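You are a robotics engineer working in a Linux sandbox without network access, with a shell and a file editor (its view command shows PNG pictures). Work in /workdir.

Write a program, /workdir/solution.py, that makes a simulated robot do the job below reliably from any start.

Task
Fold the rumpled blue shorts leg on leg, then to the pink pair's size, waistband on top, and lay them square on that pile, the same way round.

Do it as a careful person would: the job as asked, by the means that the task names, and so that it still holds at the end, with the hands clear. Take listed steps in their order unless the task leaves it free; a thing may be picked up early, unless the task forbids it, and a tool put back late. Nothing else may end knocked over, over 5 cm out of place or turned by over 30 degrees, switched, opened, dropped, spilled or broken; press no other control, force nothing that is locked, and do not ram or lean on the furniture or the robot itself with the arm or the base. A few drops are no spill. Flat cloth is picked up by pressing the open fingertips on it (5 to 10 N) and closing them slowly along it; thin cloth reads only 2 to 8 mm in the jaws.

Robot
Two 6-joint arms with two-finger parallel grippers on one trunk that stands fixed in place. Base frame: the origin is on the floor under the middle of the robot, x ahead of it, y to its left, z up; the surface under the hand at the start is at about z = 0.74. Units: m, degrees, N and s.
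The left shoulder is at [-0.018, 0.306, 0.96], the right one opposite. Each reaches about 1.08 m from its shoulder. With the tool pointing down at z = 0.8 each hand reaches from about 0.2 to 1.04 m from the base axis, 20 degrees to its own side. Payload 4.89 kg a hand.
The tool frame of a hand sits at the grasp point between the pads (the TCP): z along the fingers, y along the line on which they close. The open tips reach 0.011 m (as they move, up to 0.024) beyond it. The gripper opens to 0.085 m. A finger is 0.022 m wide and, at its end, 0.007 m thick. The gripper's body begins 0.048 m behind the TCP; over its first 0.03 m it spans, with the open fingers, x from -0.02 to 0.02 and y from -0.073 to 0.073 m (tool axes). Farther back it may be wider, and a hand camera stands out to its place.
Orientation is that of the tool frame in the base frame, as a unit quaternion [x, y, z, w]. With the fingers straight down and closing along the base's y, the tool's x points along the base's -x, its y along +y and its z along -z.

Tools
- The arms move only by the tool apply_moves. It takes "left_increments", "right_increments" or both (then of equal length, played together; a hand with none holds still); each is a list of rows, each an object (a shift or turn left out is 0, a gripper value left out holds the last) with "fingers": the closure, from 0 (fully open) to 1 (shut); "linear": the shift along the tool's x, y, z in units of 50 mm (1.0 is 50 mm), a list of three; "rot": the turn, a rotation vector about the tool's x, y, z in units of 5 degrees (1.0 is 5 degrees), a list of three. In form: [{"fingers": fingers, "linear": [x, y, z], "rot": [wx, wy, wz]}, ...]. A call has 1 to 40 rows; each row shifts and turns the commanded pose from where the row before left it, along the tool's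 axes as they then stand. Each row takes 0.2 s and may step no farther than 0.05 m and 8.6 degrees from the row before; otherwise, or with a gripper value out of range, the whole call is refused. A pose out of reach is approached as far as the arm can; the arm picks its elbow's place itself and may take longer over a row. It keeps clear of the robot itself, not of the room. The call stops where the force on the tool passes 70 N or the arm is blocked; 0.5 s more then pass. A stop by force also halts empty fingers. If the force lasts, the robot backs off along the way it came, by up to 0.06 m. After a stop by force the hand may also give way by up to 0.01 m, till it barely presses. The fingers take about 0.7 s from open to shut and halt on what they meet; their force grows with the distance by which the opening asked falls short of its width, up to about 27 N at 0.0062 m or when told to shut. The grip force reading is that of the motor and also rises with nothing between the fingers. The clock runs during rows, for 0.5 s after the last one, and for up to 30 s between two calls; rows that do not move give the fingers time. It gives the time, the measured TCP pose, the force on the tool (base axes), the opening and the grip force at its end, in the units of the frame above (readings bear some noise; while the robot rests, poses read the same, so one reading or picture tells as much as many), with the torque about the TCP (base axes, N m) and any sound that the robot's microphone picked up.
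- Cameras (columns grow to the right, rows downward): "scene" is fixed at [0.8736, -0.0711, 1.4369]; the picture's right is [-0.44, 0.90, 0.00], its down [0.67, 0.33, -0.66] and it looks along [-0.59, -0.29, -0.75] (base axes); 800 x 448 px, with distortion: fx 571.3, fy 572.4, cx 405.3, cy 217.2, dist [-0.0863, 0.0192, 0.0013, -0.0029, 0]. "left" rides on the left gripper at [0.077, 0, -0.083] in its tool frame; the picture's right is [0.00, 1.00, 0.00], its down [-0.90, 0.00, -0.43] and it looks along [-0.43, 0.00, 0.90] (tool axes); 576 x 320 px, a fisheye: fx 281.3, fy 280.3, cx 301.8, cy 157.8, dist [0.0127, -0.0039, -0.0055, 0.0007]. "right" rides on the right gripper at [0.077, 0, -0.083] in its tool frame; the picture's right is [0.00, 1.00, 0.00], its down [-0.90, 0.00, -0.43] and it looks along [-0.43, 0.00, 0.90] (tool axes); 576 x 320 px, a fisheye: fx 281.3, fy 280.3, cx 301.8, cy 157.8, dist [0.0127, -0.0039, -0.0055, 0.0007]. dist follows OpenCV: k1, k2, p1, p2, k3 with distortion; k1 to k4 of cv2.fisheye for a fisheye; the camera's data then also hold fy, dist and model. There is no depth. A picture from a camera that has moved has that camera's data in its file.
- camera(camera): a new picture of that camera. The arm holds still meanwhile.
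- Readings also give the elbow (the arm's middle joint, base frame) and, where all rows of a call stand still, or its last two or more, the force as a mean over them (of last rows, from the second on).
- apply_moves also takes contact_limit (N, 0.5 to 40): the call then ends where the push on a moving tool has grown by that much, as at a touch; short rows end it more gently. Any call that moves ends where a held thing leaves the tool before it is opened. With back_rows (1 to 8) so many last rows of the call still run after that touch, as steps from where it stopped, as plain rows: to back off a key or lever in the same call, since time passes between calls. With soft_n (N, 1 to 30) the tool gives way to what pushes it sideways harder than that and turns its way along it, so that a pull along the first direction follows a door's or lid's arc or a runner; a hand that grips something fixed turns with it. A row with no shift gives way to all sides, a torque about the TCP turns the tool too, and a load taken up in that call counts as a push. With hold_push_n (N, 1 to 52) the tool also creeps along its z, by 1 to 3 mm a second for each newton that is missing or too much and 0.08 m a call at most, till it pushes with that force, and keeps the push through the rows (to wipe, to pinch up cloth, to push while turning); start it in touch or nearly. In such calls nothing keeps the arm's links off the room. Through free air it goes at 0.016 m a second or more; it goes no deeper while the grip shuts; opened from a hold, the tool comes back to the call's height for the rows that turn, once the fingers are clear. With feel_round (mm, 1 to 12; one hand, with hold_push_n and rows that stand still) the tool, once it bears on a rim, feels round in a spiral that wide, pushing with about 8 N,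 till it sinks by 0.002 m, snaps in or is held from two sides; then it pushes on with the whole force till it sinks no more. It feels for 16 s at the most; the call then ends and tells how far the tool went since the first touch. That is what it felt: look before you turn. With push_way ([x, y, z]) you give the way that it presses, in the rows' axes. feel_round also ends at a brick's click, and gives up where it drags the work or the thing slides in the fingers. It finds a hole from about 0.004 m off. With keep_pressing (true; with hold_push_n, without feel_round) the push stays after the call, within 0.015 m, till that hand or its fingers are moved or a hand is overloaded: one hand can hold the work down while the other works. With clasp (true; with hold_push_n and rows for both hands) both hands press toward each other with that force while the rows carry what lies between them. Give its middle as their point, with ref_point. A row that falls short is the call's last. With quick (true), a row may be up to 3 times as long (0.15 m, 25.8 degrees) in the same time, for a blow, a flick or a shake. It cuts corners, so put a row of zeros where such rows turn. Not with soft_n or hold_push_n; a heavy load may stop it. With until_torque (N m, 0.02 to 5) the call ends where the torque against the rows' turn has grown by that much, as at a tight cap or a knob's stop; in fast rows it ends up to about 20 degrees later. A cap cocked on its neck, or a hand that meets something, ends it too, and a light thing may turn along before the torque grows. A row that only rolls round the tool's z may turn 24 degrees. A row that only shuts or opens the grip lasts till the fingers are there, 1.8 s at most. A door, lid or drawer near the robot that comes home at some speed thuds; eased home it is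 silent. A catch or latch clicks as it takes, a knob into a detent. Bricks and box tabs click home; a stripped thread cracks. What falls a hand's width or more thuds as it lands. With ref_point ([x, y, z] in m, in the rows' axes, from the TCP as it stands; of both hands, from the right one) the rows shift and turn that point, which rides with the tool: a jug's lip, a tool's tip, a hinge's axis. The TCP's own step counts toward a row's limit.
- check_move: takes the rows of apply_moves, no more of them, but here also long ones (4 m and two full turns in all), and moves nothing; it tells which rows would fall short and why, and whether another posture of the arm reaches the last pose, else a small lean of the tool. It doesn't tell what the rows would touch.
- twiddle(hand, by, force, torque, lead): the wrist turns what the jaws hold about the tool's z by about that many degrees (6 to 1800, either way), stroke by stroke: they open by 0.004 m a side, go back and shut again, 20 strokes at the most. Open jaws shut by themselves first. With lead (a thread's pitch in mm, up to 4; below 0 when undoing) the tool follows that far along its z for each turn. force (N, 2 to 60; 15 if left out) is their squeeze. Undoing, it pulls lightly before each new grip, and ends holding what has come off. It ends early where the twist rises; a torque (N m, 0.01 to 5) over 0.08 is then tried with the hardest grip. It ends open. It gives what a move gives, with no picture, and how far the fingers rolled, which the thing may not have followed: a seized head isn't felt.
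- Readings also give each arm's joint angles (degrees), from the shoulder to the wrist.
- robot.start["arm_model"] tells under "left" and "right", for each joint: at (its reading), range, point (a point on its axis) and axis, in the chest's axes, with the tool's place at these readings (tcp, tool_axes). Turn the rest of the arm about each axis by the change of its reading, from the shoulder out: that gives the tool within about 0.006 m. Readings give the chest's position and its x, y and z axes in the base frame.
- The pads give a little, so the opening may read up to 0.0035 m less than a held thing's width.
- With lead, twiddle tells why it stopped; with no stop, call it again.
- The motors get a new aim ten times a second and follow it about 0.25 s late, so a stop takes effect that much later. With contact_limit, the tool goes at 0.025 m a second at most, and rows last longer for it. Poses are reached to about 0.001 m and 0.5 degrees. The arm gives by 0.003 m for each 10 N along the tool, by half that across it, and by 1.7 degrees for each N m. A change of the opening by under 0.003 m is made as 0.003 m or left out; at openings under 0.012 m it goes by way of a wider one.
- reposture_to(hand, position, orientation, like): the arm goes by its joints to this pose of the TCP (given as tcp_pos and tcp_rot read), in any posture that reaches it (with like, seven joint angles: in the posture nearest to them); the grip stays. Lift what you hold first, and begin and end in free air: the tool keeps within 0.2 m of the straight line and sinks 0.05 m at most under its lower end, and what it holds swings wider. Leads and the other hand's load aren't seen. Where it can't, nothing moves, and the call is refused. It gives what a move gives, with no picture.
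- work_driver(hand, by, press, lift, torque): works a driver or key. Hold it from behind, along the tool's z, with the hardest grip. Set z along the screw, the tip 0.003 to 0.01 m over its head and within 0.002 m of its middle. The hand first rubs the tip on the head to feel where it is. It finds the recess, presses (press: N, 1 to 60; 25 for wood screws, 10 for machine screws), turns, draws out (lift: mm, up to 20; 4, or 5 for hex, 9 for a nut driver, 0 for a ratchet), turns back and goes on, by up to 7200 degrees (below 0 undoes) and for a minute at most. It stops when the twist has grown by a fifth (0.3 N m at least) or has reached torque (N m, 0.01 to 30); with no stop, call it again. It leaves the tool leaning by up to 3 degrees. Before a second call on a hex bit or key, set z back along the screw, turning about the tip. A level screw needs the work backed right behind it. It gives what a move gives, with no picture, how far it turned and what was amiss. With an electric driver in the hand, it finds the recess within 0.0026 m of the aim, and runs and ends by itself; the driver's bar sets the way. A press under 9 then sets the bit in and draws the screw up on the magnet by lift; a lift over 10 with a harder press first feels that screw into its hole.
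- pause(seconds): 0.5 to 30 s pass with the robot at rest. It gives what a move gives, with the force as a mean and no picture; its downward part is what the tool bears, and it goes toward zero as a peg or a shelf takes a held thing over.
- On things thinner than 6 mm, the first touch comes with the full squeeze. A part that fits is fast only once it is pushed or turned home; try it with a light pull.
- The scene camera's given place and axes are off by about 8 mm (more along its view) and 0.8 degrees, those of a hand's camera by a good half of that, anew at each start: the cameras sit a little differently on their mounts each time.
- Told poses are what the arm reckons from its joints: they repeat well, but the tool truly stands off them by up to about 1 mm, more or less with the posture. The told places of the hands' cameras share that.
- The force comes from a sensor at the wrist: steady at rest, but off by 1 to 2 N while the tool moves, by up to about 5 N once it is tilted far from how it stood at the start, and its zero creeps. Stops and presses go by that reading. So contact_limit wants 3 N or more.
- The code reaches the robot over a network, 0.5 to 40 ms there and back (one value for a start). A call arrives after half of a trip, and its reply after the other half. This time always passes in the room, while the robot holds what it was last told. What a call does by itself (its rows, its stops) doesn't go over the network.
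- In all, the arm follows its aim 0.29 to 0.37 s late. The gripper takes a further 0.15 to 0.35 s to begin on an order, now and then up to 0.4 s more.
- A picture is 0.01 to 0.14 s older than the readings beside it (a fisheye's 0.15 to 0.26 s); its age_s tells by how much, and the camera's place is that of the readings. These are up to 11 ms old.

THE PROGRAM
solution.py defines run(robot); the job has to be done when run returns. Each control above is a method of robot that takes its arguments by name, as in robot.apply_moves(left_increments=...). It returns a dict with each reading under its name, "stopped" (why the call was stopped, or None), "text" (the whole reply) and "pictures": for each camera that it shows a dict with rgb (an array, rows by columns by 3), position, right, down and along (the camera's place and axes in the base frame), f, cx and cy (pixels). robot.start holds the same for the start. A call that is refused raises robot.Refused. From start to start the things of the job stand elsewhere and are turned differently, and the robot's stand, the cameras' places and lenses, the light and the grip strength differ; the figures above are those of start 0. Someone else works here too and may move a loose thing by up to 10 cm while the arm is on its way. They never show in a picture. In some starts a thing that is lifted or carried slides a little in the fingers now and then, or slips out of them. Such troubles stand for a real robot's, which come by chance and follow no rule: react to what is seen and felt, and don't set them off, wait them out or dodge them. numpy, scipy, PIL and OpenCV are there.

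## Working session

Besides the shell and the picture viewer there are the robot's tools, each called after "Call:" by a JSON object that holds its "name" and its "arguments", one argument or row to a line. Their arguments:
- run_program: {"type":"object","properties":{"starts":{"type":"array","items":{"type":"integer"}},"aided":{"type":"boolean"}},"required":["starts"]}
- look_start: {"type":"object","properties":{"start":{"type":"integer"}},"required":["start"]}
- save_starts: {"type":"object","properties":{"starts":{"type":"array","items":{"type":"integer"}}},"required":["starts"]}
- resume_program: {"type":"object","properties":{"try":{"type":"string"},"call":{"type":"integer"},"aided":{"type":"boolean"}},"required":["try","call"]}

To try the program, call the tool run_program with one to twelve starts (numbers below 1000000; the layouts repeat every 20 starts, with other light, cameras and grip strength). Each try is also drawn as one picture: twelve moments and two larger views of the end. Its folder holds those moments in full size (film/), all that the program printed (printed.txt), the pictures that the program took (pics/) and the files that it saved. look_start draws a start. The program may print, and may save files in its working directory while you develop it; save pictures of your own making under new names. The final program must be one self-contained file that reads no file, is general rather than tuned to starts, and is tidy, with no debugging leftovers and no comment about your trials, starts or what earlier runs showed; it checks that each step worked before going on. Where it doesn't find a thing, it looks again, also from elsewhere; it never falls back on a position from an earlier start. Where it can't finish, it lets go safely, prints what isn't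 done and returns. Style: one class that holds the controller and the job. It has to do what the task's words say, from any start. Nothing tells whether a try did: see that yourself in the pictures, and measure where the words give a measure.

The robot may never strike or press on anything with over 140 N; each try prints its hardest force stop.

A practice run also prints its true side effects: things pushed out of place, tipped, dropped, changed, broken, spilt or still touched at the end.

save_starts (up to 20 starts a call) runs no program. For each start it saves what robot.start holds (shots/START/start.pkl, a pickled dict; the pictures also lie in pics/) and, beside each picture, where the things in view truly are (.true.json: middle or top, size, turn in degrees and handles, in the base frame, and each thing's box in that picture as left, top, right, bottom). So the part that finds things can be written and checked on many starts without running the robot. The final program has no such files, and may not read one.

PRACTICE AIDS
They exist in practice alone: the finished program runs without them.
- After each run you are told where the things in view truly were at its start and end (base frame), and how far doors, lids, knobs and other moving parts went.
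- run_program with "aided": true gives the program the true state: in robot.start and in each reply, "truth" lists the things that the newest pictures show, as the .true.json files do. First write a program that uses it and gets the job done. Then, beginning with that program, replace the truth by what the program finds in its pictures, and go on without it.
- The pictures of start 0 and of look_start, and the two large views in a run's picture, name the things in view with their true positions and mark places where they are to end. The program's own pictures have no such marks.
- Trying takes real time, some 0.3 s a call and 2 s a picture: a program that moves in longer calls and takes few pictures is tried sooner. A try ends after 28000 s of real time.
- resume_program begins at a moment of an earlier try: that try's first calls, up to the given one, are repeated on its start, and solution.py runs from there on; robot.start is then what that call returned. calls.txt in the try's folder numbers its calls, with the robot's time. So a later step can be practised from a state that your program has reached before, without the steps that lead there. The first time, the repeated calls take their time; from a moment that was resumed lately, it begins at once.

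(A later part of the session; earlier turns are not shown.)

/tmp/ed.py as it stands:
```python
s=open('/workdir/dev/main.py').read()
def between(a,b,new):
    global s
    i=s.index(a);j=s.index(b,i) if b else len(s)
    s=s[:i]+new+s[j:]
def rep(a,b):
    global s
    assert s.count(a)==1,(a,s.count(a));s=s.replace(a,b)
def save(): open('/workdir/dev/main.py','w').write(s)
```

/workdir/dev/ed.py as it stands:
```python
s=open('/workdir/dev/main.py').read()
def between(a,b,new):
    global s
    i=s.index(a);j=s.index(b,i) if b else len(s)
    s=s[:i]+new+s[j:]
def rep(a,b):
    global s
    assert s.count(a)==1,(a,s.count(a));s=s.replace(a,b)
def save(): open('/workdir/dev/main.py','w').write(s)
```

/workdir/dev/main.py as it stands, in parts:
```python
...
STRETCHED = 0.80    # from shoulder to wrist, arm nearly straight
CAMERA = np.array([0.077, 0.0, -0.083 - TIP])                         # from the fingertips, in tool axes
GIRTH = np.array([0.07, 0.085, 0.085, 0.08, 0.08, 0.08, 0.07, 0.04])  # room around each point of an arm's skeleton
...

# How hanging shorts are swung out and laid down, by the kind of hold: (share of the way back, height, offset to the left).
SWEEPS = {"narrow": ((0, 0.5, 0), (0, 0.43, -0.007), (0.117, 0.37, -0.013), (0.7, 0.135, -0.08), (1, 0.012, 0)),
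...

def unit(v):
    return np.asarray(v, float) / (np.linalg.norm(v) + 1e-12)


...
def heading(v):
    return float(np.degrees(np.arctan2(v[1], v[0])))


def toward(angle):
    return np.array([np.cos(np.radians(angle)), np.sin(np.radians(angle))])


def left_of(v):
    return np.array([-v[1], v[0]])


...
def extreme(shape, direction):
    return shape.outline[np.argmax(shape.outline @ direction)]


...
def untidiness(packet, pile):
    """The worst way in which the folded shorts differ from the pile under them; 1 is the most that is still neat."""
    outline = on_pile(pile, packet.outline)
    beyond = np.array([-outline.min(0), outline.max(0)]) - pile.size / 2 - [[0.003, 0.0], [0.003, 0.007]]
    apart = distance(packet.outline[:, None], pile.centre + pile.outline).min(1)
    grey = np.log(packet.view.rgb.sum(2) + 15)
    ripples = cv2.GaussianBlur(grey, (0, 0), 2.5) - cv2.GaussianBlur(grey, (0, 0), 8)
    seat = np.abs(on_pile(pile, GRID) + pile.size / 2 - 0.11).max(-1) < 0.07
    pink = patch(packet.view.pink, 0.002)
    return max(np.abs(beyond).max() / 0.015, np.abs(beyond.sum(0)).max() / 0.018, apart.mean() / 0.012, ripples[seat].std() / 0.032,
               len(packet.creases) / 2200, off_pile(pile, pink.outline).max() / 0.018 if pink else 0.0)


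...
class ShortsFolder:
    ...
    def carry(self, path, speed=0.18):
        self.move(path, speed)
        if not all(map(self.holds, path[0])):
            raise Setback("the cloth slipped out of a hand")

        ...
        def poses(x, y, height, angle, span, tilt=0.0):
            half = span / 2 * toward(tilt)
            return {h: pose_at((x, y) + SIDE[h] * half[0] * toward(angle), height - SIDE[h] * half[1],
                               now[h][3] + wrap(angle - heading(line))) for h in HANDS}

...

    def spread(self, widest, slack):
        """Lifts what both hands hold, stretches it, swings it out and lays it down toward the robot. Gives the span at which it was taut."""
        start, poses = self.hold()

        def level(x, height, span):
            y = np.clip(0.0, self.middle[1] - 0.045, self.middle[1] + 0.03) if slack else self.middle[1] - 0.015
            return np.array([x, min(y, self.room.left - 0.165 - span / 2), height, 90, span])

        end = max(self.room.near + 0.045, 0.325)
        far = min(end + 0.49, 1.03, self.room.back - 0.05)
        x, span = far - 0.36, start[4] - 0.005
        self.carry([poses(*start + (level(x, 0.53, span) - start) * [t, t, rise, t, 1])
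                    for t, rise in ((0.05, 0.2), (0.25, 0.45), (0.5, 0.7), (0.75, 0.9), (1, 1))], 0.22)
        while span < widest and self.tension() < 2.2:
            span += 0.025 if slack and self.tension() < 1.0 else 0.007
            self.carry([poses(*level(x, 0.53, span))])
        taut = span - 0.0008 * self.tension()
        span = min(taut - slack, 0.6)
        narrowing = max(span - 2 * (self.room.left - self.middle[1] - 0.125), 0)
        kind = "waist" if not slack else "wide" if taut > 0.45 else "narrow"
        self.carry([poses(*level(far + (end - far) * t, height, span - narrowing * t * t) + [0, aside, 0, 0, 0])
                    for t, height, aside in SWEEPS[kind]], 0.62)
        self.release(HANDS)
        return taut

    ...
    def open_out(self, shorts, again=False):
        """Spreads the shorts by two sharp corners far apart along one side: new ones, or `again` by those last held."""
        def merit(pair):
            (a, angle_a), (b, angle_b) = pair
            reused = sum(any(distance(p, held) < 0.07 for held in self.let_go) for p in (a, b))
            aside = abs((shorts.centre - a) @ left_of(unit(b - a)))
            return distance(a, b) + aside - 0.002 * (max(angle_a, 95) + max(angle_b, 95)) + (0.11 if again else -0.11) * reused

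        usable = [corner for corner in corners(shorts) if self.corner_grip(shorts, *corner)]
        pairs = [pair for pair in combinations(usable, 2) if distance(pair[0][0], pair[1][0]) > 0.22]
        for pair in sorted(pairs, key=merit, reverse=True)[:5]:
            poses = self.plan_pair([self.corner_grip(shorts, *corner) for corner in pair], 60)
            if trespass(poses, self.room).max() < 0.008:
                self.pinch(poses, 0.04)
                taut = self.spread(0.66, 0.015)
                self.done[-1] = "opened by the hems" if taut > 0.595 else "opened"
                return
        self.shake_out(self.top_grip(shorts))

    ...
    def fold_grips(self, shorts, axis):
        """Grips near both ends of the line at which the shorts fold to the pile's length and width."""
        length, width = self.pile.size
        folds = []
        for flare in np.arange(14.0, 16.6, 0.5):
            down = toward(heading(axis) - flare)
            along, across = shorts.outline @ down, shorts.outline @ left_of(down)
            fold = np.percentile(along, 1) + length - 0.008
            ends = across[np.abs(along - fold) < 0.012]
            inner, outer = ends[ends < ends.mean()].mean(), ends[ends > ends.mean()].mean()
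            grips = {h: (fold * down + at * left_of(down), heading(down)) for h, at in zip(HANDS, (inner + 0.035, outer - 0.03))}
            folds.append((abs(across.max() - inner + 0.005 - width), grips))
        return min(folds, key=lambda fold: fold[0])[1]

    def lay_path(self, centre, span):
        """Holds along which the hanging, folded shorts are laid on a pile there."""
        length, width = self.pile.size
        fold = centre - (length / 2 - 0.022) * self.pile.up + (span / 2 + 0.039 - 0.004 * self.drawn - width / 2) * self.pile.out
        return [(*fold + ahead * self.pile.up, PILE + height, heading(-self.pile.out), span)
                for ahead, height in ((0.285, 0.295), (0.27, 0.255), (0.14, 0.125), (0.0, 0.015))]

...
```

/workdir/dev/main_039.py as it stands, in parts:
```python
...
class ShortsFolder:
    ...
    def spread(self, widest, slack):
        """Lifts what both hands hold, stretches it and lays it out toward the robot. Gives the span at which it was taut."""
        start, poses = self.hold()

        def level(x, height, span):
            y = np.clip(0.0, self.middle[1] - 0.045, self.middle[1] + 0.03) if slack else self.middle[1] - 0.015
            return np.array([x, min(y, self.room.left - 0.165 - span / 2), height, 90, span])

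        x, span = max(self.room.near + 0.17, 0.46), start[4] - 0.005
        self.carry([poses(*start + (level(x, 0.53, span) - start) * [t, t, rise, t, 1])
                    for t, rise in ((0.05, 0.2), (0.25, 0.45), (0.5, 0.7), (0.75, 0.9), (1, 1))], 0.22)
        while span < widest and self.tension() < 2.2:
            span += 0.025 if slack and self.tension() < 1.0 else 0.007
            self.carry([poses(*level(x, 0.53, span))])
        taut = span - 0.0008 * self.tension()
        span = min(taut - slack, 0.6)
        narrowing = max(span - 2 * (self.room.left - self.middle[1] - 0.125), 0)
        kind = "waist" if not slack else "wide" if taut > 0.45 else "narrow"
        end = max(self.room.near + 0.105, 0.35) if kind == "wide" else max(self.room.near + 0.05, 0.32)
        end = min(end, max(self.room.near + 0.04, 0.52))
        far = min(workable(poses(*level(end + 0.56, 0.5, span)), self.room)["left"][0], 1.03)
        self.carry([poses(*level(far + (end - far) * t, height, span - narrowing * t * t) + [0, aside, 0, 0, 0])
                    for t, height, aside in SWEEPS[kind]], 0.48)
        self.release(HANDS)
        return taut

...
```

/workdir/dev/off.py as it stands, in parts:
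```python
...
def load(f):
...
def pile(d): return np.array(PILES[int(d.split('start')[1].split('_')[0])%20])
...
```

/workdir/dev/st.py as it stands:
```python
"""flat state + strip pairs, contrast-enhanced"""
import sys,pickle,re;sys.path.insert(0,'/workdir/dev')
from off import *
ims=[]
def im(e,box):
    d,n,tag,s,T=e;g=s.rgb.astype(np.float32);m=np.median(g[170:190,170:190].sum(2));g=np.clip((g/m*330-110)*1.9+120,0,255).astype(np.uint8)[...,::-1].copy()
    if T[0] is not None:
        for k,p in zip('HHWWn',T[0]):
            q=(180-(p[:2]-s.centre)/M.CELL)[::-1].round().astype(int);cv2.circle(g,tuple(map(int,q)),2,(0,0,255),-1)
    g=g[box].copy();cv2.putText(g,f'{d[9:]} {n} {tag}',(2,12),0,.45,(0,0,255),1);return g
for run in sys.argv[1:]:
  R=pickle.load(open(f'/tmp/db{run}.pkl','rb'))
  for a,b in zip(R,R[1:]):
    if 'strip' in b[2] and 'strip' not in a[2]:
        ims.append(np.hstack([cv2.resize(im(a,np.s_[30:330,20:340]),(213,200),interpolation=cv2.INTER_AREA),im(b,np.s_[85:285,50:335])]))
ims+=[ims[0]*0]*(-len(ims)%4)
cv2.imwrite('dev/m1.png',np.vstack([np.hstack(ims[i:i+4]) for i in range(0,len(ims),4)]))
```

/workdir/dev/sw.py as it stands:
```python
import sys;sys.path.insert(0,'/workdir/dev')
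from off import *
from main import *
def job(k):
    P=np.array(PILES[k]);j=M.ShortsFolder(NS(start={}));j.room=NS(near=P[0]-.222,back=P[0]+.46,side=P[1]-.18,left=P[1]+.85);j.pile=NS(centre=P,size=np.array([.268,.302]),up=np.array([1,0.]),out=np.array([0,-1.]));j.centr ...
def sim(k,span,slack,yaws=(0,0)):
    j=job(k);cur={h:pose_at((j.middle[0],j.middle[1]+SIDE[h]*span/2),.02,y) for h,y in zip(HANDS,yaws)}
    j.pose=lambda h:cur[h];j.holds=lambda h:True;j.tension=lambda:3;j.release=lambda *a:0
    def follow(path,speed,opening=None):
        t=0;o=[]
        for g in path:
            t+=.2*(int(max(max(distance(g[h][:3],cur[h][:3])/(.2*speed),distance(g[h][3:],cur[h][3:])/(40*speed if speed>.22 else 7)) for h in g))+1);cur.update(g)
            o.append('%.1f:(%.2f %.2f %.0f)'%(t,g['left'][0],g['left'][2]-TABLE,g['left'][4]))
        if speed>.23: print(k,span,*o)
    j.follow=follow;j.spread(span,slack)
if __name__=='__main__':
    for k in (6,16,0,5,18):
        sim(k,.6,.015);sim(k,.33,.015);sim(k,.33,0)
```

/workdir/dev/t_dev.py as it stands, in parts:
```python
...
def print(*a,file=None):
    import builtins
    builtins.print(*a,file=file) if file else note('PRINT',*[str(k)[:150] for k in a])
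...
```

```bash
cd /workdir && sed -n 28,36p runs/040_start218/calls.txt | cut -c1-160; for d in 040_start218 040_start258 041_start100 041_start110 041_start101 041_start114; do echo $d; python3 - <<EOF
import re
T={}
for l in open('runs/$d/calls.txt'):
    m=re.findall(r'[\d.]+',l)
    if len(m)>1:
        try: T[int(float(m[0]))]=l.strip()[:70]
        except: pass
for l in open('runs/$d/log.txt'):
    m=re.match(r'\[(\d+) t.*left=1[01] right=1[01] quick.* w(\d)\.',l)
    if m: n=int(m[1]);print('  ',T.get(n),'|',T.get(n+1))
EOF
done
```

```text
28 42.2 s apply_moves
29 47.0 s apply_moves
30 47.9 s apply_moves
31 51.1 s apply_moves
32 52.6 s apply_moves
33 53.9 s apply_moves
34 58.5 s apply_moves
35 59.5 s pause
36 59.5 s camera
040_start218
   31 51.1 s apply_moves | 32 52.6 s apply_moves
   46 86.8 s apply_moves | 47 87.7 s apply_moves
   72 136.5 s apply_moves | 73 138.9 s apply_moves
   86 173.4 s apply_moves | 87 174.3 s apply_moves
   108 215.0 s apply_moves | 109 217.2 s apply_moves
   123 251.9 s apply_moves | 124 252.8 s apply_moves
040_start258
   32 49.6 s apply_moves | 33 51.6 s apply_moves
   48 88.8 s apply_moves | 49 89.6 s apply_moves
   73 134.3 s apply_moves | 74 136.6 s apply_moves
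   87 167.2 s apply_moves | 88 168.1 s apply_moves
   114 219.1 s apply_moves | 115 221.6 s apply_moves
   128 250.2 s apply_moves | 129 251.1 s apply_moves
041_start100
   31 51.7 s apply_moves | 32 53.4 s apply_moves
   46 90.6 s apply_moves | 47 91.5 s apply_moves
   60 124.1 s apply_moves | 61 125.0 s apply_moves
   84 166.8 s apply_moves | 85 168.5 s apply_moves
   107 208.0 s apply_moves | 108 211.0 s apply_moves
   121 246.8 s apply_moves | 122 247.6 s apply_moves
   179 377.4 s apply_moves | 180 379.9 s apply_moves
   212 433.6 s apply_moves | 213 436.0 s apply_moves
   238 481.2 s apply_moves | 239 483.6 s apply_moves
041_start110
   32 47.5 s apply_moves | 33 49.0 s apply_moves
   47 81.7 s apply_moves | 48 83.5 s apply_moves
   106 227.9 s apply_moves | 107 230.3 s apply_moves
   128 269.3 s apply_moves | 129 271.4 s apply_moves
   154 314.0 s apply_moves | 155 316.4 s apply_moves
   181 368.6 s apply_moves | 182 370.3 s apply_moves
   218 436.6 s apply_moves | 219 438.1 s apply_moves
   232 467.2 s apply_moves | 233 468.1 s apply_moves
041_start101
   30 45.6 s apply_moves | 31 47.1 s apply_moves
   45 80.4 s apply_moves | 46 82.6 s apply_moves
   71 121.8 s apply_moves | 72 123.3 s apply_moves
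   86 155.6 s apply_moves | 87 156.5 s apply_moves
   112 201.7 s apply_moves | 113 203.2 s apply_moves
   127 235.3 s apply_moves | 128 236.2 s apply_moves
   143 278.8 s apply_moves | 144 279.7 s apply_moves
   187 378.2 s apply_moves | 188 379.6 s apply_moves
   201 414.6 s apply_moves | 202 416.7 s apply_moves
   223 456.1 s apply_moves | 224 458.2 s apply_moves
   241 498.8 s apply_moves | 242 500.9 s apply_moves
041_start114
   32 50.3 s apply_moves | 33 51.8 s apply_moves
   48 88.4 s apply_moves | 49 89.8 s apply_moves
   69 138.4 s apply_moves | 70 140.6 s apply_moves
   94 181.7 s apply_moves | 95 183.2 s apply_moves
   108 215.4 s apply_moves | 109 216.3 s apply_moves
   133 263.8 s apply_moves | 134 266.7 s apply_moves
   147 298.2 s apply_moves | 148 299.1 s apply_moves
   179 372.6 s apply_moves | 180 375.0 s apply_moves
   203 411.8 s apply_moves | 204 413.3 s apply_moves
   220 450.0 s apply_moves | 221 450.9 s apply_moves
```

```bash
cd /workdir && cat > dev/sp2.py <<'EOF'
import sys,pickle,re;sys.path.insert(0,'/workdir/dev')
from off import *
np.set_printoptions(linewidth=200,suppress=True)
out_=[]
for run in sys.argv[1:]:
  R=pickle.load(open(f'/tmp/db{run}.pkl','rb'))
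  for prev,(d,n,tag,s,T) in zip(R,R[1:]):
    if 'strip' in tag and 'strip' not in prev[2]:
        shape=s;axis=np.linalg.eigh(np.cov(shape.points.T))[1][:,1];axis*=-np.sign(np.sum(((shape.points-shape.centre)@axis)**3))
        wi,wo,hi,ho=(M.extreme(shape,a*axis+b*M.left_of(axis)) for a,b in ((-1,-.9),(-1,.7),(1,-.8),(1,.8)))
        cr=shape.creases if np.ndim(shape.creases)==2 else np.zeros((0,2))
        D=M.distance;down=M.toward(M.heading(axis)-15.5);out=M.left_of(down);al=s.outline@down;ac=s.outline@out
        fold=np.percentile(al,1)+.261;a=ac[np.abs(al-fold)<.012];inner,outer=a[a<a.mean()].mean(),a[a>a.mean()].mean()
        L=re.split('-> (?:heap|waist|flat)',open('runs/'+d+'/log.txt').read().split(f'[{n}] camera')[1])[0]
        P=re.findall(r'PACKET (\S+) \S+ (\[.*?\]) size (\[.*?\])',L)
        t=prev[4][0];f=prev[3]
        if t is None: continue
        tuck=[round(D(f.outline,p[:2]).min()*1000) for p in sorted(t[:2],key=lambda p:-p[1])]
        side='F' if t[2,1]>t[3,1] else 'B'
        out_.append((side,d[:3],d[9:].rjust(3),str(n).rjust(3),tag[:3],f'{f.area:.3f} c{len(f.creases)*.04:3.0f}',tuck,'HH %.0f'%(1e3*D(t[0],t[1])),'edge %.0f'%((f.outline[:,0].min()-pile(d)[0]+.222)*1e3),(np.array([D(wi,wo),D(hi,ho),s.area])*1000).round().astype(int),np.sum((cr-s.centre)@axis<0),'| w %.0f n %.0f H %.0f'%((outer-inner)*1e3,(wi@out-inner)*1e3,(ac.max()-inner)*1e3),*(P[0] if P else '')))
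for o in sorted(out_,key=lambda o:o[:3]): print(*o)
EOF
python3 dev/sp2.py 036 037 039 040 041; python3 dev/st.py 041 040
```

```text
B 036  41  66 bad 0.221 c  2 [2, 4] HH 574 edge 98 [168 254 112] 424 | w 265 n -8 H 293
B 036  42  70 bad 0.224 c 16 [1, 3] HH 574 edge 40 [171 255 114] 905 | w 276 n 2 H 297
B 036  45  66 str 0.220 c 15 [3, 1] HH 531 edge 26 [167 243 114] 48 | w 274 n -13 H 295
B 036  49  83 str 0.214 c 29 [1, 64] HH 448 edge 28 [183 246 109] 273 | w 262 n -18 H 285 0.87 [ 6. -8.  6. 20.] [0.278 0.314]
B 036  54  70 str 0.223 c 16 [2, 4] HH 573 edge 60 [169 248 113] 350 | w 267 n -7 H 291 0.46 [8. 6. 0. 6.] [0.276 0.314]
B 036  56  90 str 0.223 c  7 [28, 0] HH 525 edge 100 [170 249 114] 144 | w 269 n -12 H 293 0.52 [2. 2. 6. 2.] [0.274 0.306]
B 036  59  70 bad 0.225 c 21 [2, 2] HH 570 edge 44 [170 250 113] 1082 | w 268 n -2 H 292
B 037  60 123 str 0.216 c 10 [34, 48] HH 436 edge 8 [158 255 113] 710 | w 269 n -0 H 303
B 037  60 395 str 0.209 c 24 [11, 1] HH 541 edge 16 [169 234 110] 527 | w 275 n -9 H 294
B 037  65 366 bad 0.207 c 11 [37, 5] HH 465 edge 6 [130 208 110] 486 | w 258 n -11 H 281
B 037  71 240 str 0.212 c 13 [52, 3] HH 486 edge 24 [173 224 111] 461 | w 263 n -19 H 289 0.61 [ 6. -0.  2.  8.] [0.278 0.308]
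B 039  80  73 str 0.105 c 32 [2, 1] HH 550 edge 242 [160 247 113] 135 | w 262 n -11 H 288 0.56 [8. 6. 8. 6.] [0.286 0.312]
B 039 125  65 str 0.221 c  9 [2, 3] HH 548 edge 22 [168 258 115] 68 | w 273 n -14 H 290 0.48 [-2. -0.  8.  2.] [0.276 0.306]
B 041 100 141 bad 0.221 c 10 [6, 2] HH 576 edge 4 [163 251 113] 1046 | w 266 n -2 H 292
B 041 105  68 str 0.222 c 10 [1, 2] HH 557 edge 24 [171 250 110] 68 | w 271 n 3 H 298 0.67 [ 6. -4. 12. 12.] [0.288 0.31 ]
B 041 114 240 bad 0.217 c 16 [10, 3] HH 529 edge 86 [154 281 113] 1344 | w 281 n 15 H 310
B 041 116 233 str 0.211 c  5 [3, 15] HH 516 edge 88 [159 228 110] 68 | w 260 n -18 H 281 1.24 [  6.   5.   1. -12.] [0.275 0.295]
F 037  61 173 str 0.221 c 26 [3, 3] HH 573 edge 86 [165 259 115] 176 | w 268 n 8 H 296 0.77 [ 2.  0.  6. 12.] [0.274 0.314]
F 037  62  70 str 0.221 c  9 [1, 16] HH 522 edge 24 [165 289 117] 46 | w 272 n -2 H 308 0.40 [ 6.  0. -2.  8.] [0.274 0.312]
F 037  63  83 str 0.220 c  5 [4, 15] HH 531 edge 0 [181 257 115] 11 | w 271 n -7 H 295 0.47 [ 4. -2.  2.  8.] [0.276 0.308]
F 037  65  84 str 0.210 c  7 [3, 14] HH 487 edge 20 [155 241 111] 139 | w 261 n -10 H 286
F 037  65 259 str 0.212 c  1 [7, 6] HH 524 edge 20 [173 238 109] 187 | w 262 n -4 H 291
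F 037  66  69 str 0.224 c  7 [3, 20] HH 514 edge 102 [179 277 120] 39 | w 271 n -10 H 300 0.50 [ 4.  0. -2. 14.] [0.272 0.318]
F 037  67 110 str 0.218 c 19 [33, 2] HH 523 edge 26 [149 234 113] 152 | w 257 n -8 H 285 0.52 [ 4. -0.  2.  2.] [0.274 0.304]
F 037  69 111 str 0.209 c 23 [47, 8] HH 455 edge 12 [170 248 110] 95 | w 267 n 17 H 287 0.55 [4. 4. 4. 2.] [0.276 0.31 ]
F 037  71 107 str 0.215 c 19 [3, 1] HH 529 edge 12 [164 247 112] 206 | w 263 n 5 H 292 1.00 [-0. -0. 18. -2.] [0.286 0.302]
F 037  72  81 str 0.222 c  3 [1, 1] HH 564 edge 30 [169 284 116] 75 | w 275 n 3 H 310 0.60 [ 2. -8.  4. 14.] [0.274 0.308]
F 039 198 127 str 0.209 c 17 [4, 15] HH 486 edge 0 [172 242 113] 121 | w 273 n 0 H 294
F 040  87  67 str 0.222 c 15 [3, 18] HH 526 edge 22 [164 258 116] 130 | w 271 n 13 H 299 0.93 [ 4. 14.  8.  0.] [0.282 0.316]
F 040  91 105 str 0.214 c  9 [7, 6] HH 529 edge 16 [162 240 113] 187 | w 267 n 4 H 294 0.54 [2. 0. 4. 0.] [0.274 0.298]
F 041 102  68 str 0.222 c  7 [3, 3] HH 569 edge 38 [163 280 116] 64 | w 267 n -4 H 304 0.73 [12. -2.  2. 18.] [0.282 0.32 ]
F 041 103  68 str 0.220 c 17 [1, 1] HH 558 edge 16 [163 249 116] 179 | w 272 n -4 H 296 0.48 [2. 2. 4. 4.] [0.274 0.306]
F 041 106  69 str 0.222 c 23 [4, 3] HH 532 edge 96 [161 259 115] 138 | w 268 n 1 H 298 0.63 [ 4. -4. -5. -1.] [0.269 0.297]
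F 041 110  67 str 0.225 c  4 [1, 1] HH 569 edge -2 [165 271 117] 208 | w 268 n -7 H 298 1.06 [ 4.  8.  6. 18.] [0.276 0.328]
F 041 113  70 str 0.219 c  4 [1, 1] HH 542 edge 48 [158 252 115] 60 | w 263 n -6 H 292 0.55 [-0.  8.  4.  6.] [0.27  0.316]
F 041 116 119 str 0.213 c 14 [0, 6] HH 567 edge 86 [182 234 111] 10 | w 257 n -5 H 281 1.27 [  2.   8.   4. -12.] [0.274 0.296]
F 041 118  66 str 0.219 c 17 [0, 0] HH 550 edge 0 [170 261 114] 330 | w 273 n 7 H 301 0.50 [ 6. -2.  4. -0.] [0.278 0.302]
F 041 119  84 str 0.222 c  2 [4, 9] HH 568 edge 50 [146 257 117] 56 | w 268 n -3 H 295 0.60 [ 8. -0.  0. -2.] [0.274 0.298]
```

View /workdir/dev/m1.png

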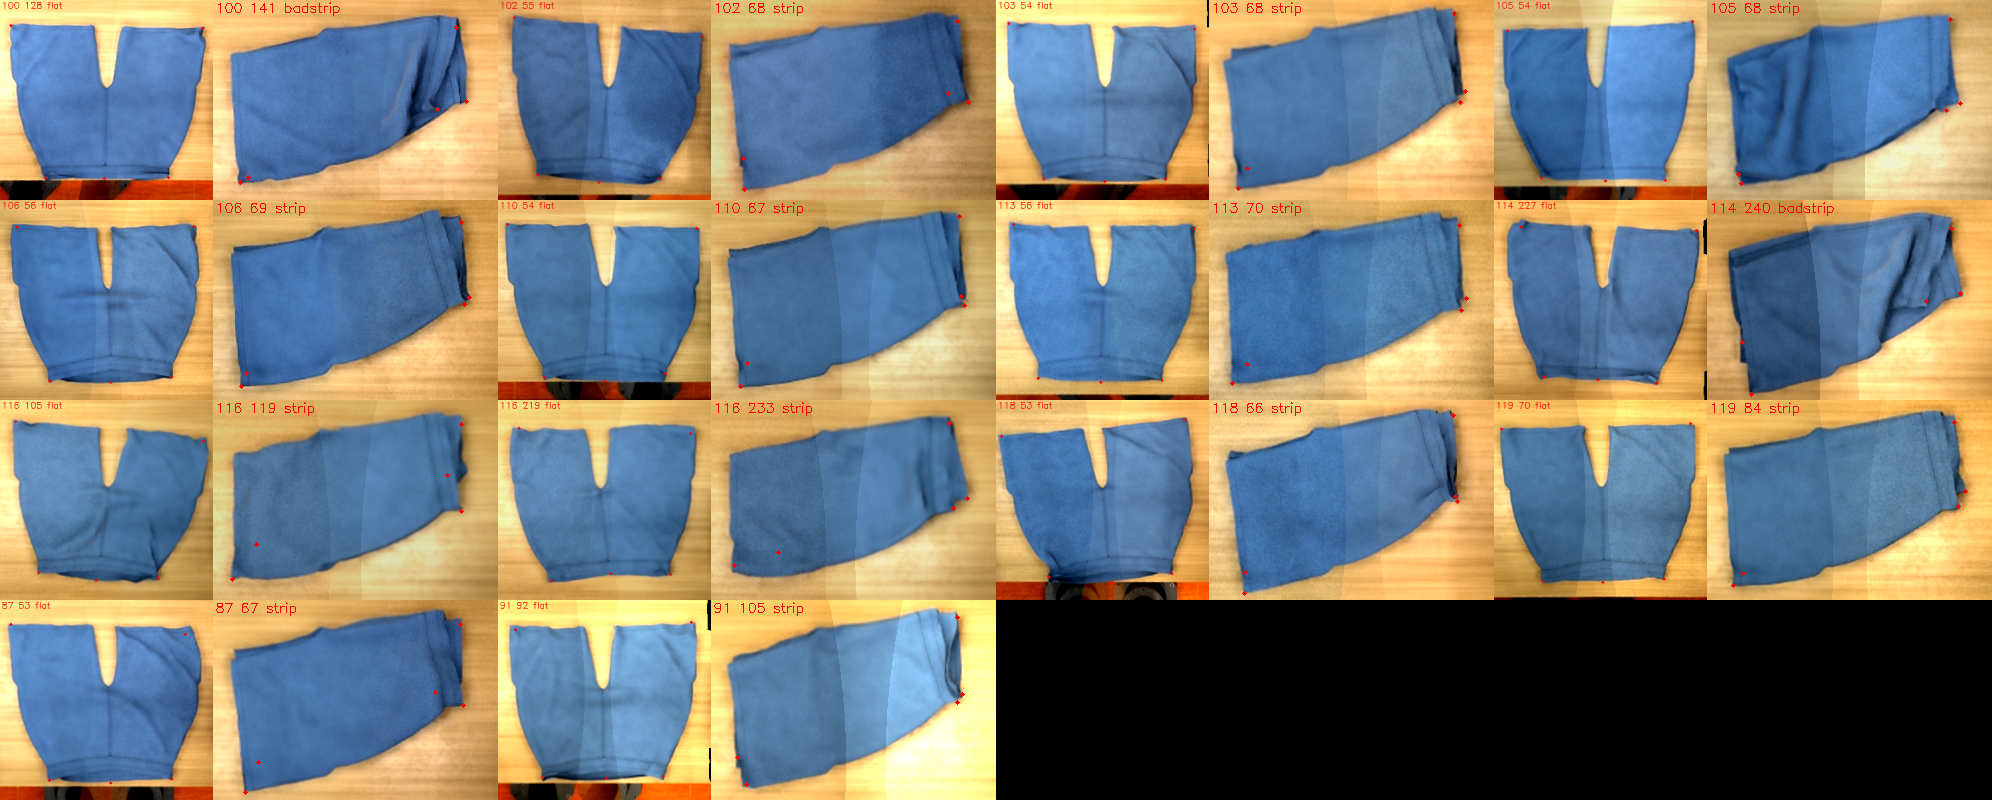

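```bash
cd /workdir
for d in runs/039_start{158,178,198,218,238,258}; do grep -A12 'camera=scene' $d/log.txt | grep -E '^    T|taut' | awk '/taut/{print prev, $0} {prev=substr($0,1,135)}'; done; ls runs/039_start178/s*.png
```

```text
    T [[0.923, -0.118, 0.741], [0.7, 0.191, 0.761], [0.716, 0.038, 0.766], [0.549, -0.231, 0.758]] [0.62, -0.124, 0.756] 0.63 top 0.776   # taut 0.451
    T [[0.571, -0.259, 0.764], [0.512, 0.172, 0.746], [0.942, 0.205, 0.744], [0.931, -0.118, 0.757]] [0.961, 0.031, 0.747] 0.7 top 0.79   # taut 0.580
    T [[0.7, -0.289, 0.741], [0.923, 0.002, 0.746], [0.531, 0.246, 0.747], [0.817, 0.087, 0.755]] [0.669, 0.177, 0.758] 0.55 top 0.778    # taut 0.462
    T [[0.531, 0.232, 0.765], [0.543, -0.223, 0.758], [0.959, -0.195, 0.753], [0.914, 0.133, 0.757]] [0.944, -0.027, 0.741] 0.66 top 0.   # taut 0.634
    T [[0.546, 0.241, 0.765], [0.573, -0.257, 0.761], [0.92, -0.243, 0.762], [0.929, 0.088, 0.744]] [0.923, -0.077, 0.741] 0.66 top 0.7   # taut 0.608
    T [[0.857, -0.145, 0.741], [0.632, 0.263, 0.758], [0.654, 0.036, 0.777], [0.482, -0.242, 0.743]] [0.557, -0.13, 0.754] 0.64 top 0.7   # taut 0.473
    T [[0.488, -0.233, 0.748], [0.454, 0.208, 0.721], [0.877, 0.17, 0.748], [0.883, -0.178, 0.749]] [0.895, -0.017, 0.745] 0.69 top 0.7   # taut 0.602
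    T [[0.472, -0.246, 0.748], [0.5, 0.25, 0.744], [0.874, 0.139, 0.748], [0.864, -0.212, 0.747]] [0.892, -0.048, 0.743] 0.67 top 0.776   # taut 0.629
    T [[0.468, -0.251, 0.741], [0.455, 0.283, 0.649], [0.86, 0.209, 0.745], [0.831, -0.127, 0.741]] [0.87, 0.028, 0.744] 0.72 top 0.774   # taut 0.518
    T [[0.657, -0.308, 0.756], [0.817, 0.027, 0.747], [0.458, 0.233, 0.654], [0.698, 0.075, 0.741]] [0.568, 0.166, 0.743] 0.51 top 0.79   # taut 0.473
    T [[0.945, -0.129, 0.741], [0.689, 0.183, 0.761], [0.737, 0.061, 0.761], [0.559, -0.26, 0.761]] [0.642, -0.111, 0.752] 0.62 top 0.7   # taut 0.501
    T [[0.528, -0.244, 0.77], [0.665, 0.151, 0.761], [0.634, 0.23, 0.741], [0.678, -0.082, 0.749]] [0.698, 0.078, 0.741] 0.41 top 0.786   # taut 0.565
    T [[0.542, -0.236, 0.777], [0.543, 0.167, 0.742], [0.941, 0.213, 0.75], [0.938, -0.163, 0.752]] [0.945, 0.022, 0.745] 0.72 top 0.79   # taut 0.536
    T [[0.62, 0.232, 0.744], [0.884, -0.068, 0.741], [0.543, -0.262, 0.758], [0.815, -0.062, 0.786]] [0.714, -0.179, 0.745] 0.54 top 0.   # taut 0.526
    T [[0.461, -0.224, 0.701], [0.456, 0.257, 0.748], [0.811, 0.188, 0.742], [0.853, -0.129, 0.746]] [0.853, 0.051, 0.742] 0.65 top 0.7   # taut 0.558
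    T [[0.467, -0.24, 0.749], [0.552, 0.286, 0.751], [0.86, 0.16, 0.743], [0.892, -0.138, 0.748]] [0.906, 0.034, 0.744] 0.68 top 0.782    # taut 0.573
    T [[0.507, -0.247, 0.742], [0.497, 0.283, 0.752], [0.816, 0.189, 0.741], [0.875, -0.103, 0.747]] [0.876, 0.07, 0.743] 0.64 top 0.79   # taut 0.546
    T [[0.473, 0.197, 0.623], [0.908, -0.049, 0.756], [0.522, -0.265, 0.757], [0.606, -0.081, 0.767]] [0.502, -0.218, 0.767] 0.54 top 0   # taut 0.522
    T [[0.902, -0.135, 0.741], [0.649, 0.303, 0.753], [0.727, 0.056, 0.76], [0.542, -0.238, 0.762]] [0.634, -0.116, 0.753] 0.62 top 0.7   # taut 0.481
    T [[0.554, -0.245, 0.755], [0.55, 0.258, 0.743], [0.955, 0.139, 0.748], [0.937, -0.213, 0.751]] [0.966, -0.049, 0.745] 0.7 top 0.77   # taut 0.610
    T [[0.547, -0.218, 0.76], [0.538, 0.238, 0.761], [0.978, 0.144, 0.747], [0.95, -0.21, 0.752]] [0.982, -0.044, 0.747] 0.71 top 0.786   # taut 0.619
    T [[0.689, -0.248, 0.746], [0.552, 0.248, 0.745], [0.925, 0.058, 0.748], [0.942, -0.079, 0.752]] [0.902, -0.068, 0.754] 0.61 top 0.   # taut 0.480
    T [[0.607, 0.228, 0.743], [0.521, -0.251, 0.767], [0.923, -0.17, 0.763], [0.944, 0.149, 0.756]] [0.938, -0.009, 0.743] 0.75 top 0.7   # taut 0.483
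    T [[0.543, 0.233, 0.769], [0.567, -0.258, 0.775], [0.956, -0.208, 0.748], [0.921, 0.133, 0.75]] [0.944, -0.023, 0.741] 0.71 top 0.7   # taut 0.527
    T [[0.482, -0.241, 0.751], [0.472, 0.25, 0.742], [0.9, 0.134, 0.745], [0.869, -0.171, 0.741]] [0.91, -0.043, 0.745] 0.69 top 0.776    # taut 0.613
    T [[0.498, -0.291, 0.725], [0.916, 0.121, 0.75], [0.494, 0.253, 0.769], [0.698, -0.023, 0.758]] [0.594, 0.129, 0.752] 0.58 top 0.79   # taut 0.520
    T [[0.553, 0.222, 0.742], [0.533, -0.246, 0.754], [0.717, -0.03, 0.746], [0.694, 0.249, 0.742]] [0.769, 0.111, 0.741] 0.53 top 0.79   # taut 0.562
    T [[0.819, 0.114, 0.743], [0.499, -0.229, 0.741], [0.701, 0.09, 0.777], [0.491, 0.224, 0.739]] [0.659, 0.143, 0.754] 0.46 top 0.81    # taut 0.544
runs/039_start178/s047.png
runs/039_start178/s072.png
runs/039_start178/s127.png
runs/039_start178/s178.png
runs/039_start178/s228.png
```

```bash
cd /workdir && for d in runs/039_start{158,178,198,218,238,258}; do awk '/camera=scene/{g=1;next} g&&/^    T/{t=substr($0,7,122);g=0} /taut/{if(t&&$3>.59)print t,$3;t=""}' $d/log.txt; done; python3 - <<'EOF'
import cv2,numpy as np,glob
fs=['runs/039_start178/s072.png','runs/039_start178/s127.png']+sorted(glob.glob('runs/039_start158/s*.png'))[-2:]
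im=[cv2.imread(f) for f in fs]
cv2.imwrite('dev/m1.png',np.vstack([np.hstack(im[:2]),np.hstack(im[2:])]))
EOF
```

```text
[[1.028, 0.232, 1.271], [1.037, -0.354, 1.28], [0.971, -0.237, 0.844], [0.988, 0.07, 0.864]] [0.973, -0.076, 0.846] 0.23 t 0.634
[[1.049, 0.236, 1.273], [1.047, -0.352, 1.24], [1.039, -0.246, 0.87], [1.014, 0.031, 0.875]] [0.973, -0.1, 0.877] 0.19 top 0.608
[[1.026, -0.364, 1.267], [1.024, 0.215, 1.264], [1.013, 0.086, 0.843], [1.041, -0.194, 0.862]] [1.029, -0.056, 0.856] 0.19 0.602
[[1.024, -0.378, 1.261], [1.048, 0.234, 1.227], [0.975, 0.087, 0.853], [0.984, -0.22, 0.856]] [1.054, -0.066, 0.858] 0.22  0.629
[[1.035, -0.363, 1.264], [1.044, 0.246, 1.277], [0.966, 0.086, 0.842], [1.014, -0.225, 0.851]] [1.042, -0.068, 0.839] 0.19 0.610
[[1.035, -0.346, 1.273], [1.033, 0.244, 1.28], [1.077, 0.079, 0.846], [1.079, -0.246, 0.873]] [1.085, -0.084, 0.854] 0.17  0.619
[[1.026, -0.37, 1.268], [1.049, 0.243, 1.275], [0.992, 0.072, 0.844], [1.0, -0.223, 0.846]] [1.083, -0.077, 0.845] 0.2 top 0.613
```

View /workdir/dev/m1.png

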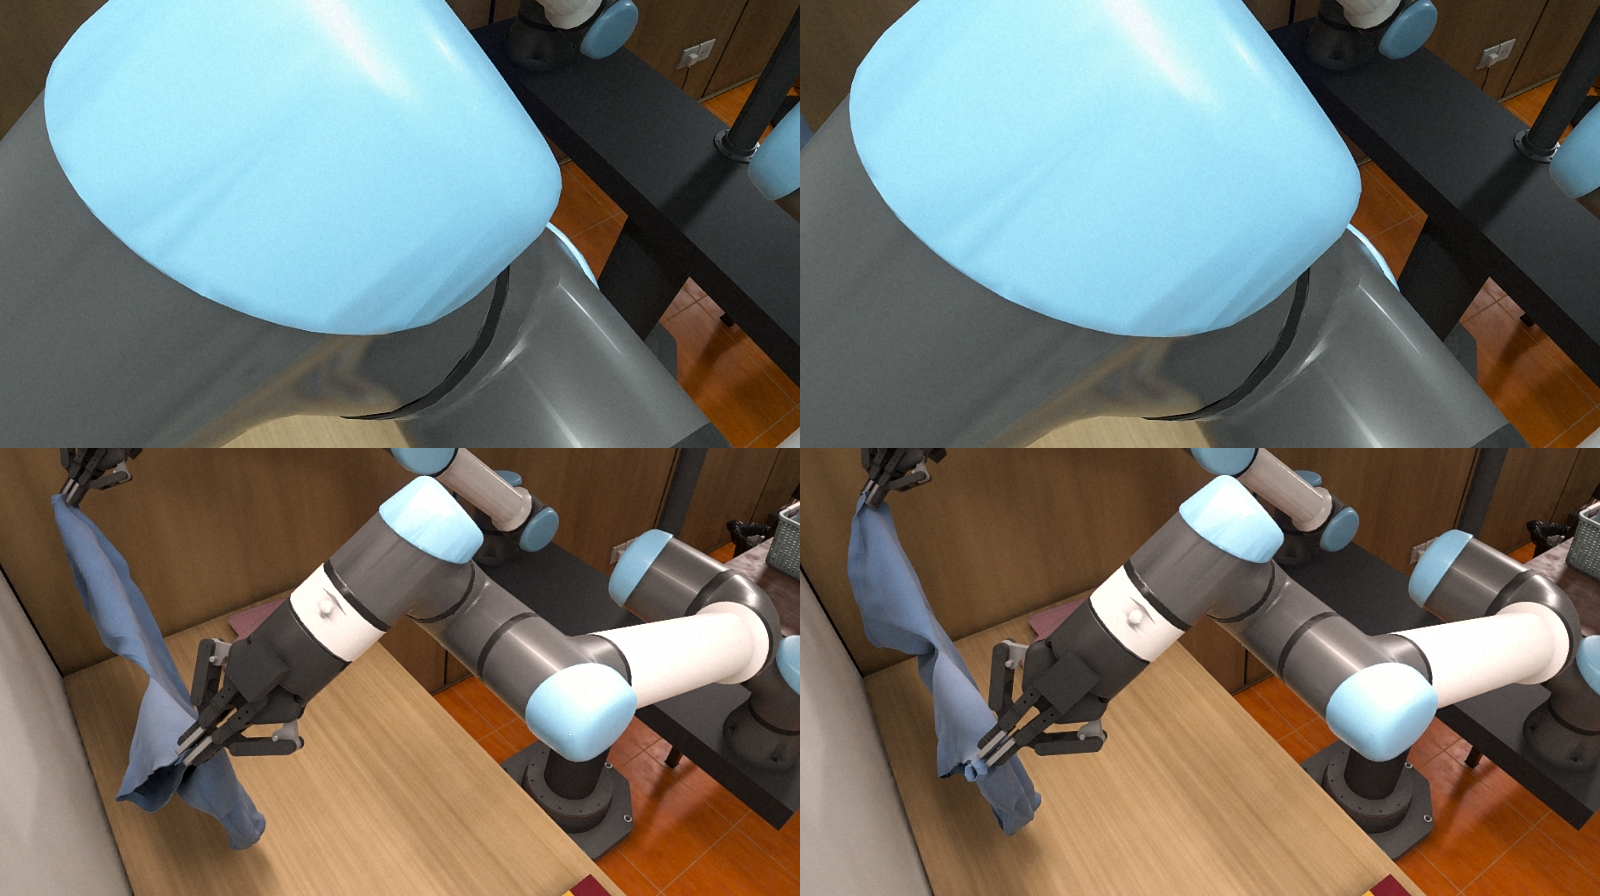

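```bash
cd /workdir && cat dev/x3.py && cp dev/main.py dev/main_041.py && cat > /tmp/e.py <<'EOF'
exec(open('/workdir/dev/ed.py').read())
between('# How hanging shorts are swung out','\n\ndef unit','''# How hanging shorts are laid out, by the kind of hold: (share of the way back, height, offset to the left).
# They are flung where the wall leaves them room to swing out, and swept more gently where it does not.
FLINGS = {"narrow": ((0, 0.5, 0), (0, 0.43, -0.007), (0.12, 0.37, -0.013), (0.7, 0.135, -0.08), (1, 0.012, 0)),
          "wide": ((0, 0.48, 0), (0, 0.39, 0), (0.1, 0.31, 0), (1, 0.012, 0)),
          "waist": ((0, 0.52, 0), (0, 0.43, 0), (0.1, 0.36, 0), (1, 0.012, 0))}
SWEEPS = {"narrow": ((0, 0.49, 0), (0.06, 0.46, -0.007), (0.12, 0.43, -0.013), (0.7, 0.155, -0.08), (1, 0.012, 0)),
          "wide": ((0, 0.53, 0), (0, 0.42, 0), (0.05, 0.385, 0), (0.1, 0.35, 0), (0.28, 0.31, 0), (1, 0.012, 0)),
          "waist": ((0, 0.53, 0), (0, 0.45, 0), (0.06, 0.425, 0), (0.125, 0.395, 0), (1, 0.012, 0))}
''')
rep('''        end = max(self.room.near + 0.045, 0.325)
        far = min(end + 0.49, 1.03, self.room.back - 0.05)
        x, span = far - 0.36, start[4] - 0.005
''','''        end = max(np.clip(self.room.near + 0.06, 0.325, 0.545), self.room.near + 0.045)
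        x, span = min(end + 0.135, FARTHEST - 0.355), start[4] - 0.005
''')
rep('''        self.carry([poses(*level(far + (end - far) * t, height, span - narrowing * t * t) + [0, aside, 0, 0, 0])
                    for t, height, aside in SWEEPS[kind]], 0.62)''','''        far = min(end + (0.6 if kind == "wide" and not again else 0.49), FARTHEST)
        path, speed = FLINGS[kind], 0.62
        if far > self.room.back - 0.1:
            far, path, speed = min(self.room.back - 0.04, FARTHEST), SWEEPS[kind], 0.48
        self.carry([poses(*level(far + (end - far) * t, height, span - narrowing * t * t) + [0, aside, 0, 0, 0])
                    for t, height, aside in path], speed)''')
rep("def spread(self, widest, slack):","def spread(self, widest, slack, again=False):")
rep("stretches it, swings it out and lays it down toward the robot.","stretches it and lays it out toward the robot.")
rep("self.spread(0.66, 0.015)","self.spread(0.66, 0.015, again)")
rep("CAMERA = np","FARTHEST = 1.03     # x that both hands reach together, high over the table\nCAMERA = np")
rep("(span / 2 + 0.039 - 0.004 * self.drawn - width / 2)","(span / 2 + 0.036 - width / 2)")
rep("[[0.003, 0.0], [0.003, 0.007]]","[[0.003, 0.003], [0.003, 0.004]]")
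rep("np.arange(14.0, 16.6, 0.5)","np.arange(13.0, 16.6, 0.5)")
save()
EOF
python3 /tmp/e.py; sed -n 14,42p dev/main.py; sed -i 's/for k in (6,16,0,5,18)/for k in (1,2,0,7)/' dev/sw.py; python3 dev/sw.py
```

```text
MOST_STEPS=8;LAST_REDO=0
class Exp(Dev):
    def plan_pair(j,grips,free):
        if j.done[-2:]==['found','opened'] and free==30:
            for l,r in permutations(grips):
                t=wrap(90-heading(l[0]-r[0]))
                if -130<t<-100: print('swap');return j.plan_pinches(dict(left=l,right=r),t,free)[0]
        return super().plan_pair(grips,free)
    def get_bearings(j):
        global BACK_DEPTH
        super().get_bearings();BACK_DEPTH=(.04,.055)[int(round((j.pile.centre[0]-.422)/.05))%2];print('depth',BACK_DEPTH)
    def shake_out(j,g): j.steps=99
def run(robot):
    global JOB
    robot=Spy(robot);JOB=Exp(robot)
    try: JOB.work()
    except Exception: note(_tb.format_exc())
    note('DONE',JOB.done,'t',robot.t)
HANDS = ("left", "right")
SIDE = {"left": 1.0, "right": -1.0}
OTHER = {"left": "right", "right": "left"}
TABLE = 0.74        # height of the table
PILE = 0.032        # height of the pile on it
JAW = 0.085         # widest opening
TIP = 0.023         # from the TCP to the shut fingertips
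STRETCHED = 0.80    # from shoulder to wrist, arm nearly straight
FARTHEST = 1.03     # x that both hands reach together, high over the table
CAMERA = np.array([0.077, 0.0, -0.083 - TIP])                         # from the fingertips, in tool axes
GIRTH = np.array([0.07, 0.085, 0.085, 0.08, 0.08, 0.08, 0.07, 0.04])  # room around each point of an arm's skeleton
CELL = 0.002        # of the map on which pictures are merged
GRID = np.stack(np.meshgrid(np.arange(0.1, 1.3, CELL), np.arange(-1.1, 1.1, CELL), indexing="ij"), -1)
LAST_REDO = 48      # the last step at which an untidy fold is undone
MOST_STEPS = 64
MOST_SETBACKS = 8   # in a row

# How hanging shorts are laid out, by the kind of hold: (share of the way back, height, offset to the left).
# They are flung where the wall leaves them room to swing out, and swept more gently where it does not.
FLINGS = {"narrow": ((0, 0.5, 0), (0, 0.43, -0.007), (0.12, 0.37, -0.013), (0.7, 0.135, -0.08), (1, 0.012, 0)),
          "wide": ((0, 0.48, 0), (0, 0.39, 0), (0.1, 0.31, 0), (1, 0.012, 0)),
          "waist": ((0, 0.52, 0), (0, 0.43, 0), (0.1, 0.36, 0), (1, 0.012, 0))}
SWEEPS = {"narrow": ((0, 0.49, 0), (0.06, 0.46, -0.007), (0.12, 0.43, -0.013), (0.7, 0.155, -0.08), (1, 0.012, 0)),
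          "wide": ((0, 0.53, 0), (0, 0.42, 0), (0.05, 0.385, 0), (0.1, 0.35, 0), (0.28, 0.31, 0), (1, 0.012, 0)),
          "waist": ((0, 0.53, 0), (0, 0.45, 0), (0.06, 0.425, 0), (0.125, 0.395, 0), (1, 0.012, 0))}


def unit(v):
    return np.asarray(v, float) / (np.linalg.norm(v) + 1e-12)
1 0.6 0.2:(0.56 0.53 0) 0.4:(0.65 0.53 0) 0.6:(0.75 0.53 11) 0.8:(0.84 0.53 24) 1.0:(0.84 0.47 19) 1.2:(0.84 0.42 18) 1.4:(0.82 0.39 4) 1.6:(0.79 0.35 0) 1.8:(0.74 0.33 0) 2.0:(0.70 0.31 0) 2.2:(0.64 0.26 0) 2.4:(0.57 0.21 0) 2.6:(0.51 0.16 0) 2.8:(0.45 0.11 0) 3.0:(0.39 0.06 0) 3.2:(0.33 0.01 0)
1 0.33 0.2:(0.54 0.52 0) 0.4:(0.61 0.51 0) 0.6:(0.69 0.51 1) 0.8:(0.77 0.50 10) 1.0:(0.84 0.49 19) 1.2:(0.81 0.46 12) 1.4:(0.78 0.43 5) 1.6:(0.72 0.38 0) 1.8:(0.66 0.32 0) 2.0:(0.60 0.26 0) 2.2:(0.54 0.21 0) 2.4:(0.48 0.16 0) 2.6:(0.43 0.11 0) 2.8:(0.38 0.06 0) 3.0:(0.33 0.01 0)
1 0.33 0.2:(0.56 0.53 0) 0.4:(0.65 0.53 2) 0.6:(0.75 0.53 13) 0.8:(0.84 0.53 26) 1.0:(0.84 0.45 18) 1.2:(0.81 0.43 10) 1.4:(0.78 0.40 2) 1.6:(0.71 0.34 0) 1.8:(0.65 0.29 0) 2.0:(0.58 0.23 0) 2.2:(0.52 0.18 0) 2.4:(0.45 0.12 0) 2.6:(0.39 0.07 0) 2.8:(0.33 0.01 0)
2 0.6 0.2:(0.55 0.53 0) 0.4:(0.63 0.53 0) 0.6:(0.72 0.53 8) 0.8:(0.81 0.53 19) 1.0:(0.89 0.53 31) 1.2:(0.89 0.47 25) 1.4:(0.89 0.42 19) 1.6:(0.86 0.39 12) 1.8:(0.84 0.35 4) 2.0:(0.78 0.33 0) 2.2:(0.73 0.31 0) 2.4:(0.67 0.26 0) 2.6:(0.60 0.21 0) 2.8:(0.53 0.16 0) 3.0:(0.46 0.11 0) 3.2:(0.39 0.06 0) 3.4:(0.32 0.01 0)
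2 0.33 0.2:(0.58 0.52 0) 0.4:(0.70 0.51 2) 0.6:(0.81 0.50 17) 0.8:(0.81 0.43 9) 1.0:(0.76 0.37 0) 1.2:(0.69 0.31 0) 1.4:(0.61 0.25 0) 1.6:(0.54 0.19 0) 1.8:(0.47 0.14 0) 2.0:(0.40 0.07 0) 2.2:(0.33 0.01 0)
2 0.33 0.2:(0.58 0.53 0) 0.4:(0.70 0.52 6) 0.6:(0.81 0.52 21) 0.8:(0.81 0.43 11) 1.0:(0.77 0.36 0) 1.2:(0.68 0.29 0) 1.4:(0.59 0.22 0) 1.6:(0.50 0.15 0) 1.8:(0.41 0.08 0) 2.0:(0.32 0.01 0)
0 0.6 0.2:(0.58 0.53 6) 0.4:(0.67 0.53 15) 0.6:(0.76 0.53 24) 0.8:(0.85 0.53 36) 1.0:(0.94 0.53 52) 1.2:(0.94 0.47 45) 1.4:(0.94 0.42 40) 1.6:(0.91 0.39 32) 1.8:(0.88 0.35 25) 2.0:(0.83 0.33 16) 2.2:(0.78 0.31 7) 2.4:(0.71 0.26 0) 2.6:(0.64 0.21 0) 2.8:(0.57 0.16 0) 3.0:(0.50 0.11 0) 3.2:(0.43 0.06 0) 3.4:(0.36 0.01 0)
0 0.33 0.2:(0.61 0.52 8) 0.4:(0.73 0.51 19) 0.6:(0.85 0.50 32) 0.8:(0.85 0.43 27) 1.0:(0.79 0.37 14) 1.2:(0.72 0.31 3) 1.4:(0.65 0.25 0) 1.6:(0.58 0.19 0) 1.8:(0.51 0.14 0) 2.0:(0.43 0.07 0) 2.2:(0.36 0.01 0)
0 0.33 0.2:(0.61 0.53 11) 0.4:(0.73 0.52 22) 0.6:(0.85 0.52 37) 0.8:(0.85 0.43 29) 1.0:(0.80 0.36 17) 1.2:(0.71 0.29 1) 1.4:(0.62 0.22 0) 1.6:(0.54 0.15 0) 1.8:(0.45 0.08 0) 2.0:(0.36 0.01 0)
7 0.6 0.2:(0.68 0.53 0) 0.4:(0.77 0.53 10) 0.6:(0.86 0.53 22) 0.8:(0.94 0.53 36) 1.0:(1.03 0.53 53) 1.2:(1.03 0.47 46) 1.4:(1.03 0.42 40) 1.6:(1.00 0.39 31) 1.8:(0.97 0.35 23) 2.0:(0.92 0.33 12) 2.2:(0.87 0.31 1) 2.4:(0.80 0.26 0) 2.6:(0.73 0.21 0) 2.8:(0.67 0.16 0) 3.0:(0.60 0.11 0) 3.2:(0.53 0.06 0) 3.4:(0.46 0.01 0)
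7 0.33 0.2:(0.71 0.52 3) 0.4:(0.83 0.51 19) 0.6:(0.95 0.50 36) 0.8:(0.95 0.43 29) 1.0:(0.89 0.37 14) 1.2:(0.82 0.31 0) 1.4:(0.75 0.25 0) 1.6:(0.68 0.19 0) 1.8:(0.61 0.14 0) 2.0:(0.53 0.07 0) 2.2:(0.46 0.01 0)
7 0.33 0.2:(0.71 0.53 3) 0.4:(0.83 0.52 19) 0.6:(0.95 0.52 37) 0.8:(0.95 0.43 27) 1.0:(0.90 0.36 12) 1.2:(0.81 0.29 0) 1.4:(0.72 0.22 0) 1.6:(0.64 0.15 0) 1.8:(0.55 0.08 0) 2.0:(0.46 0.01 0)
```

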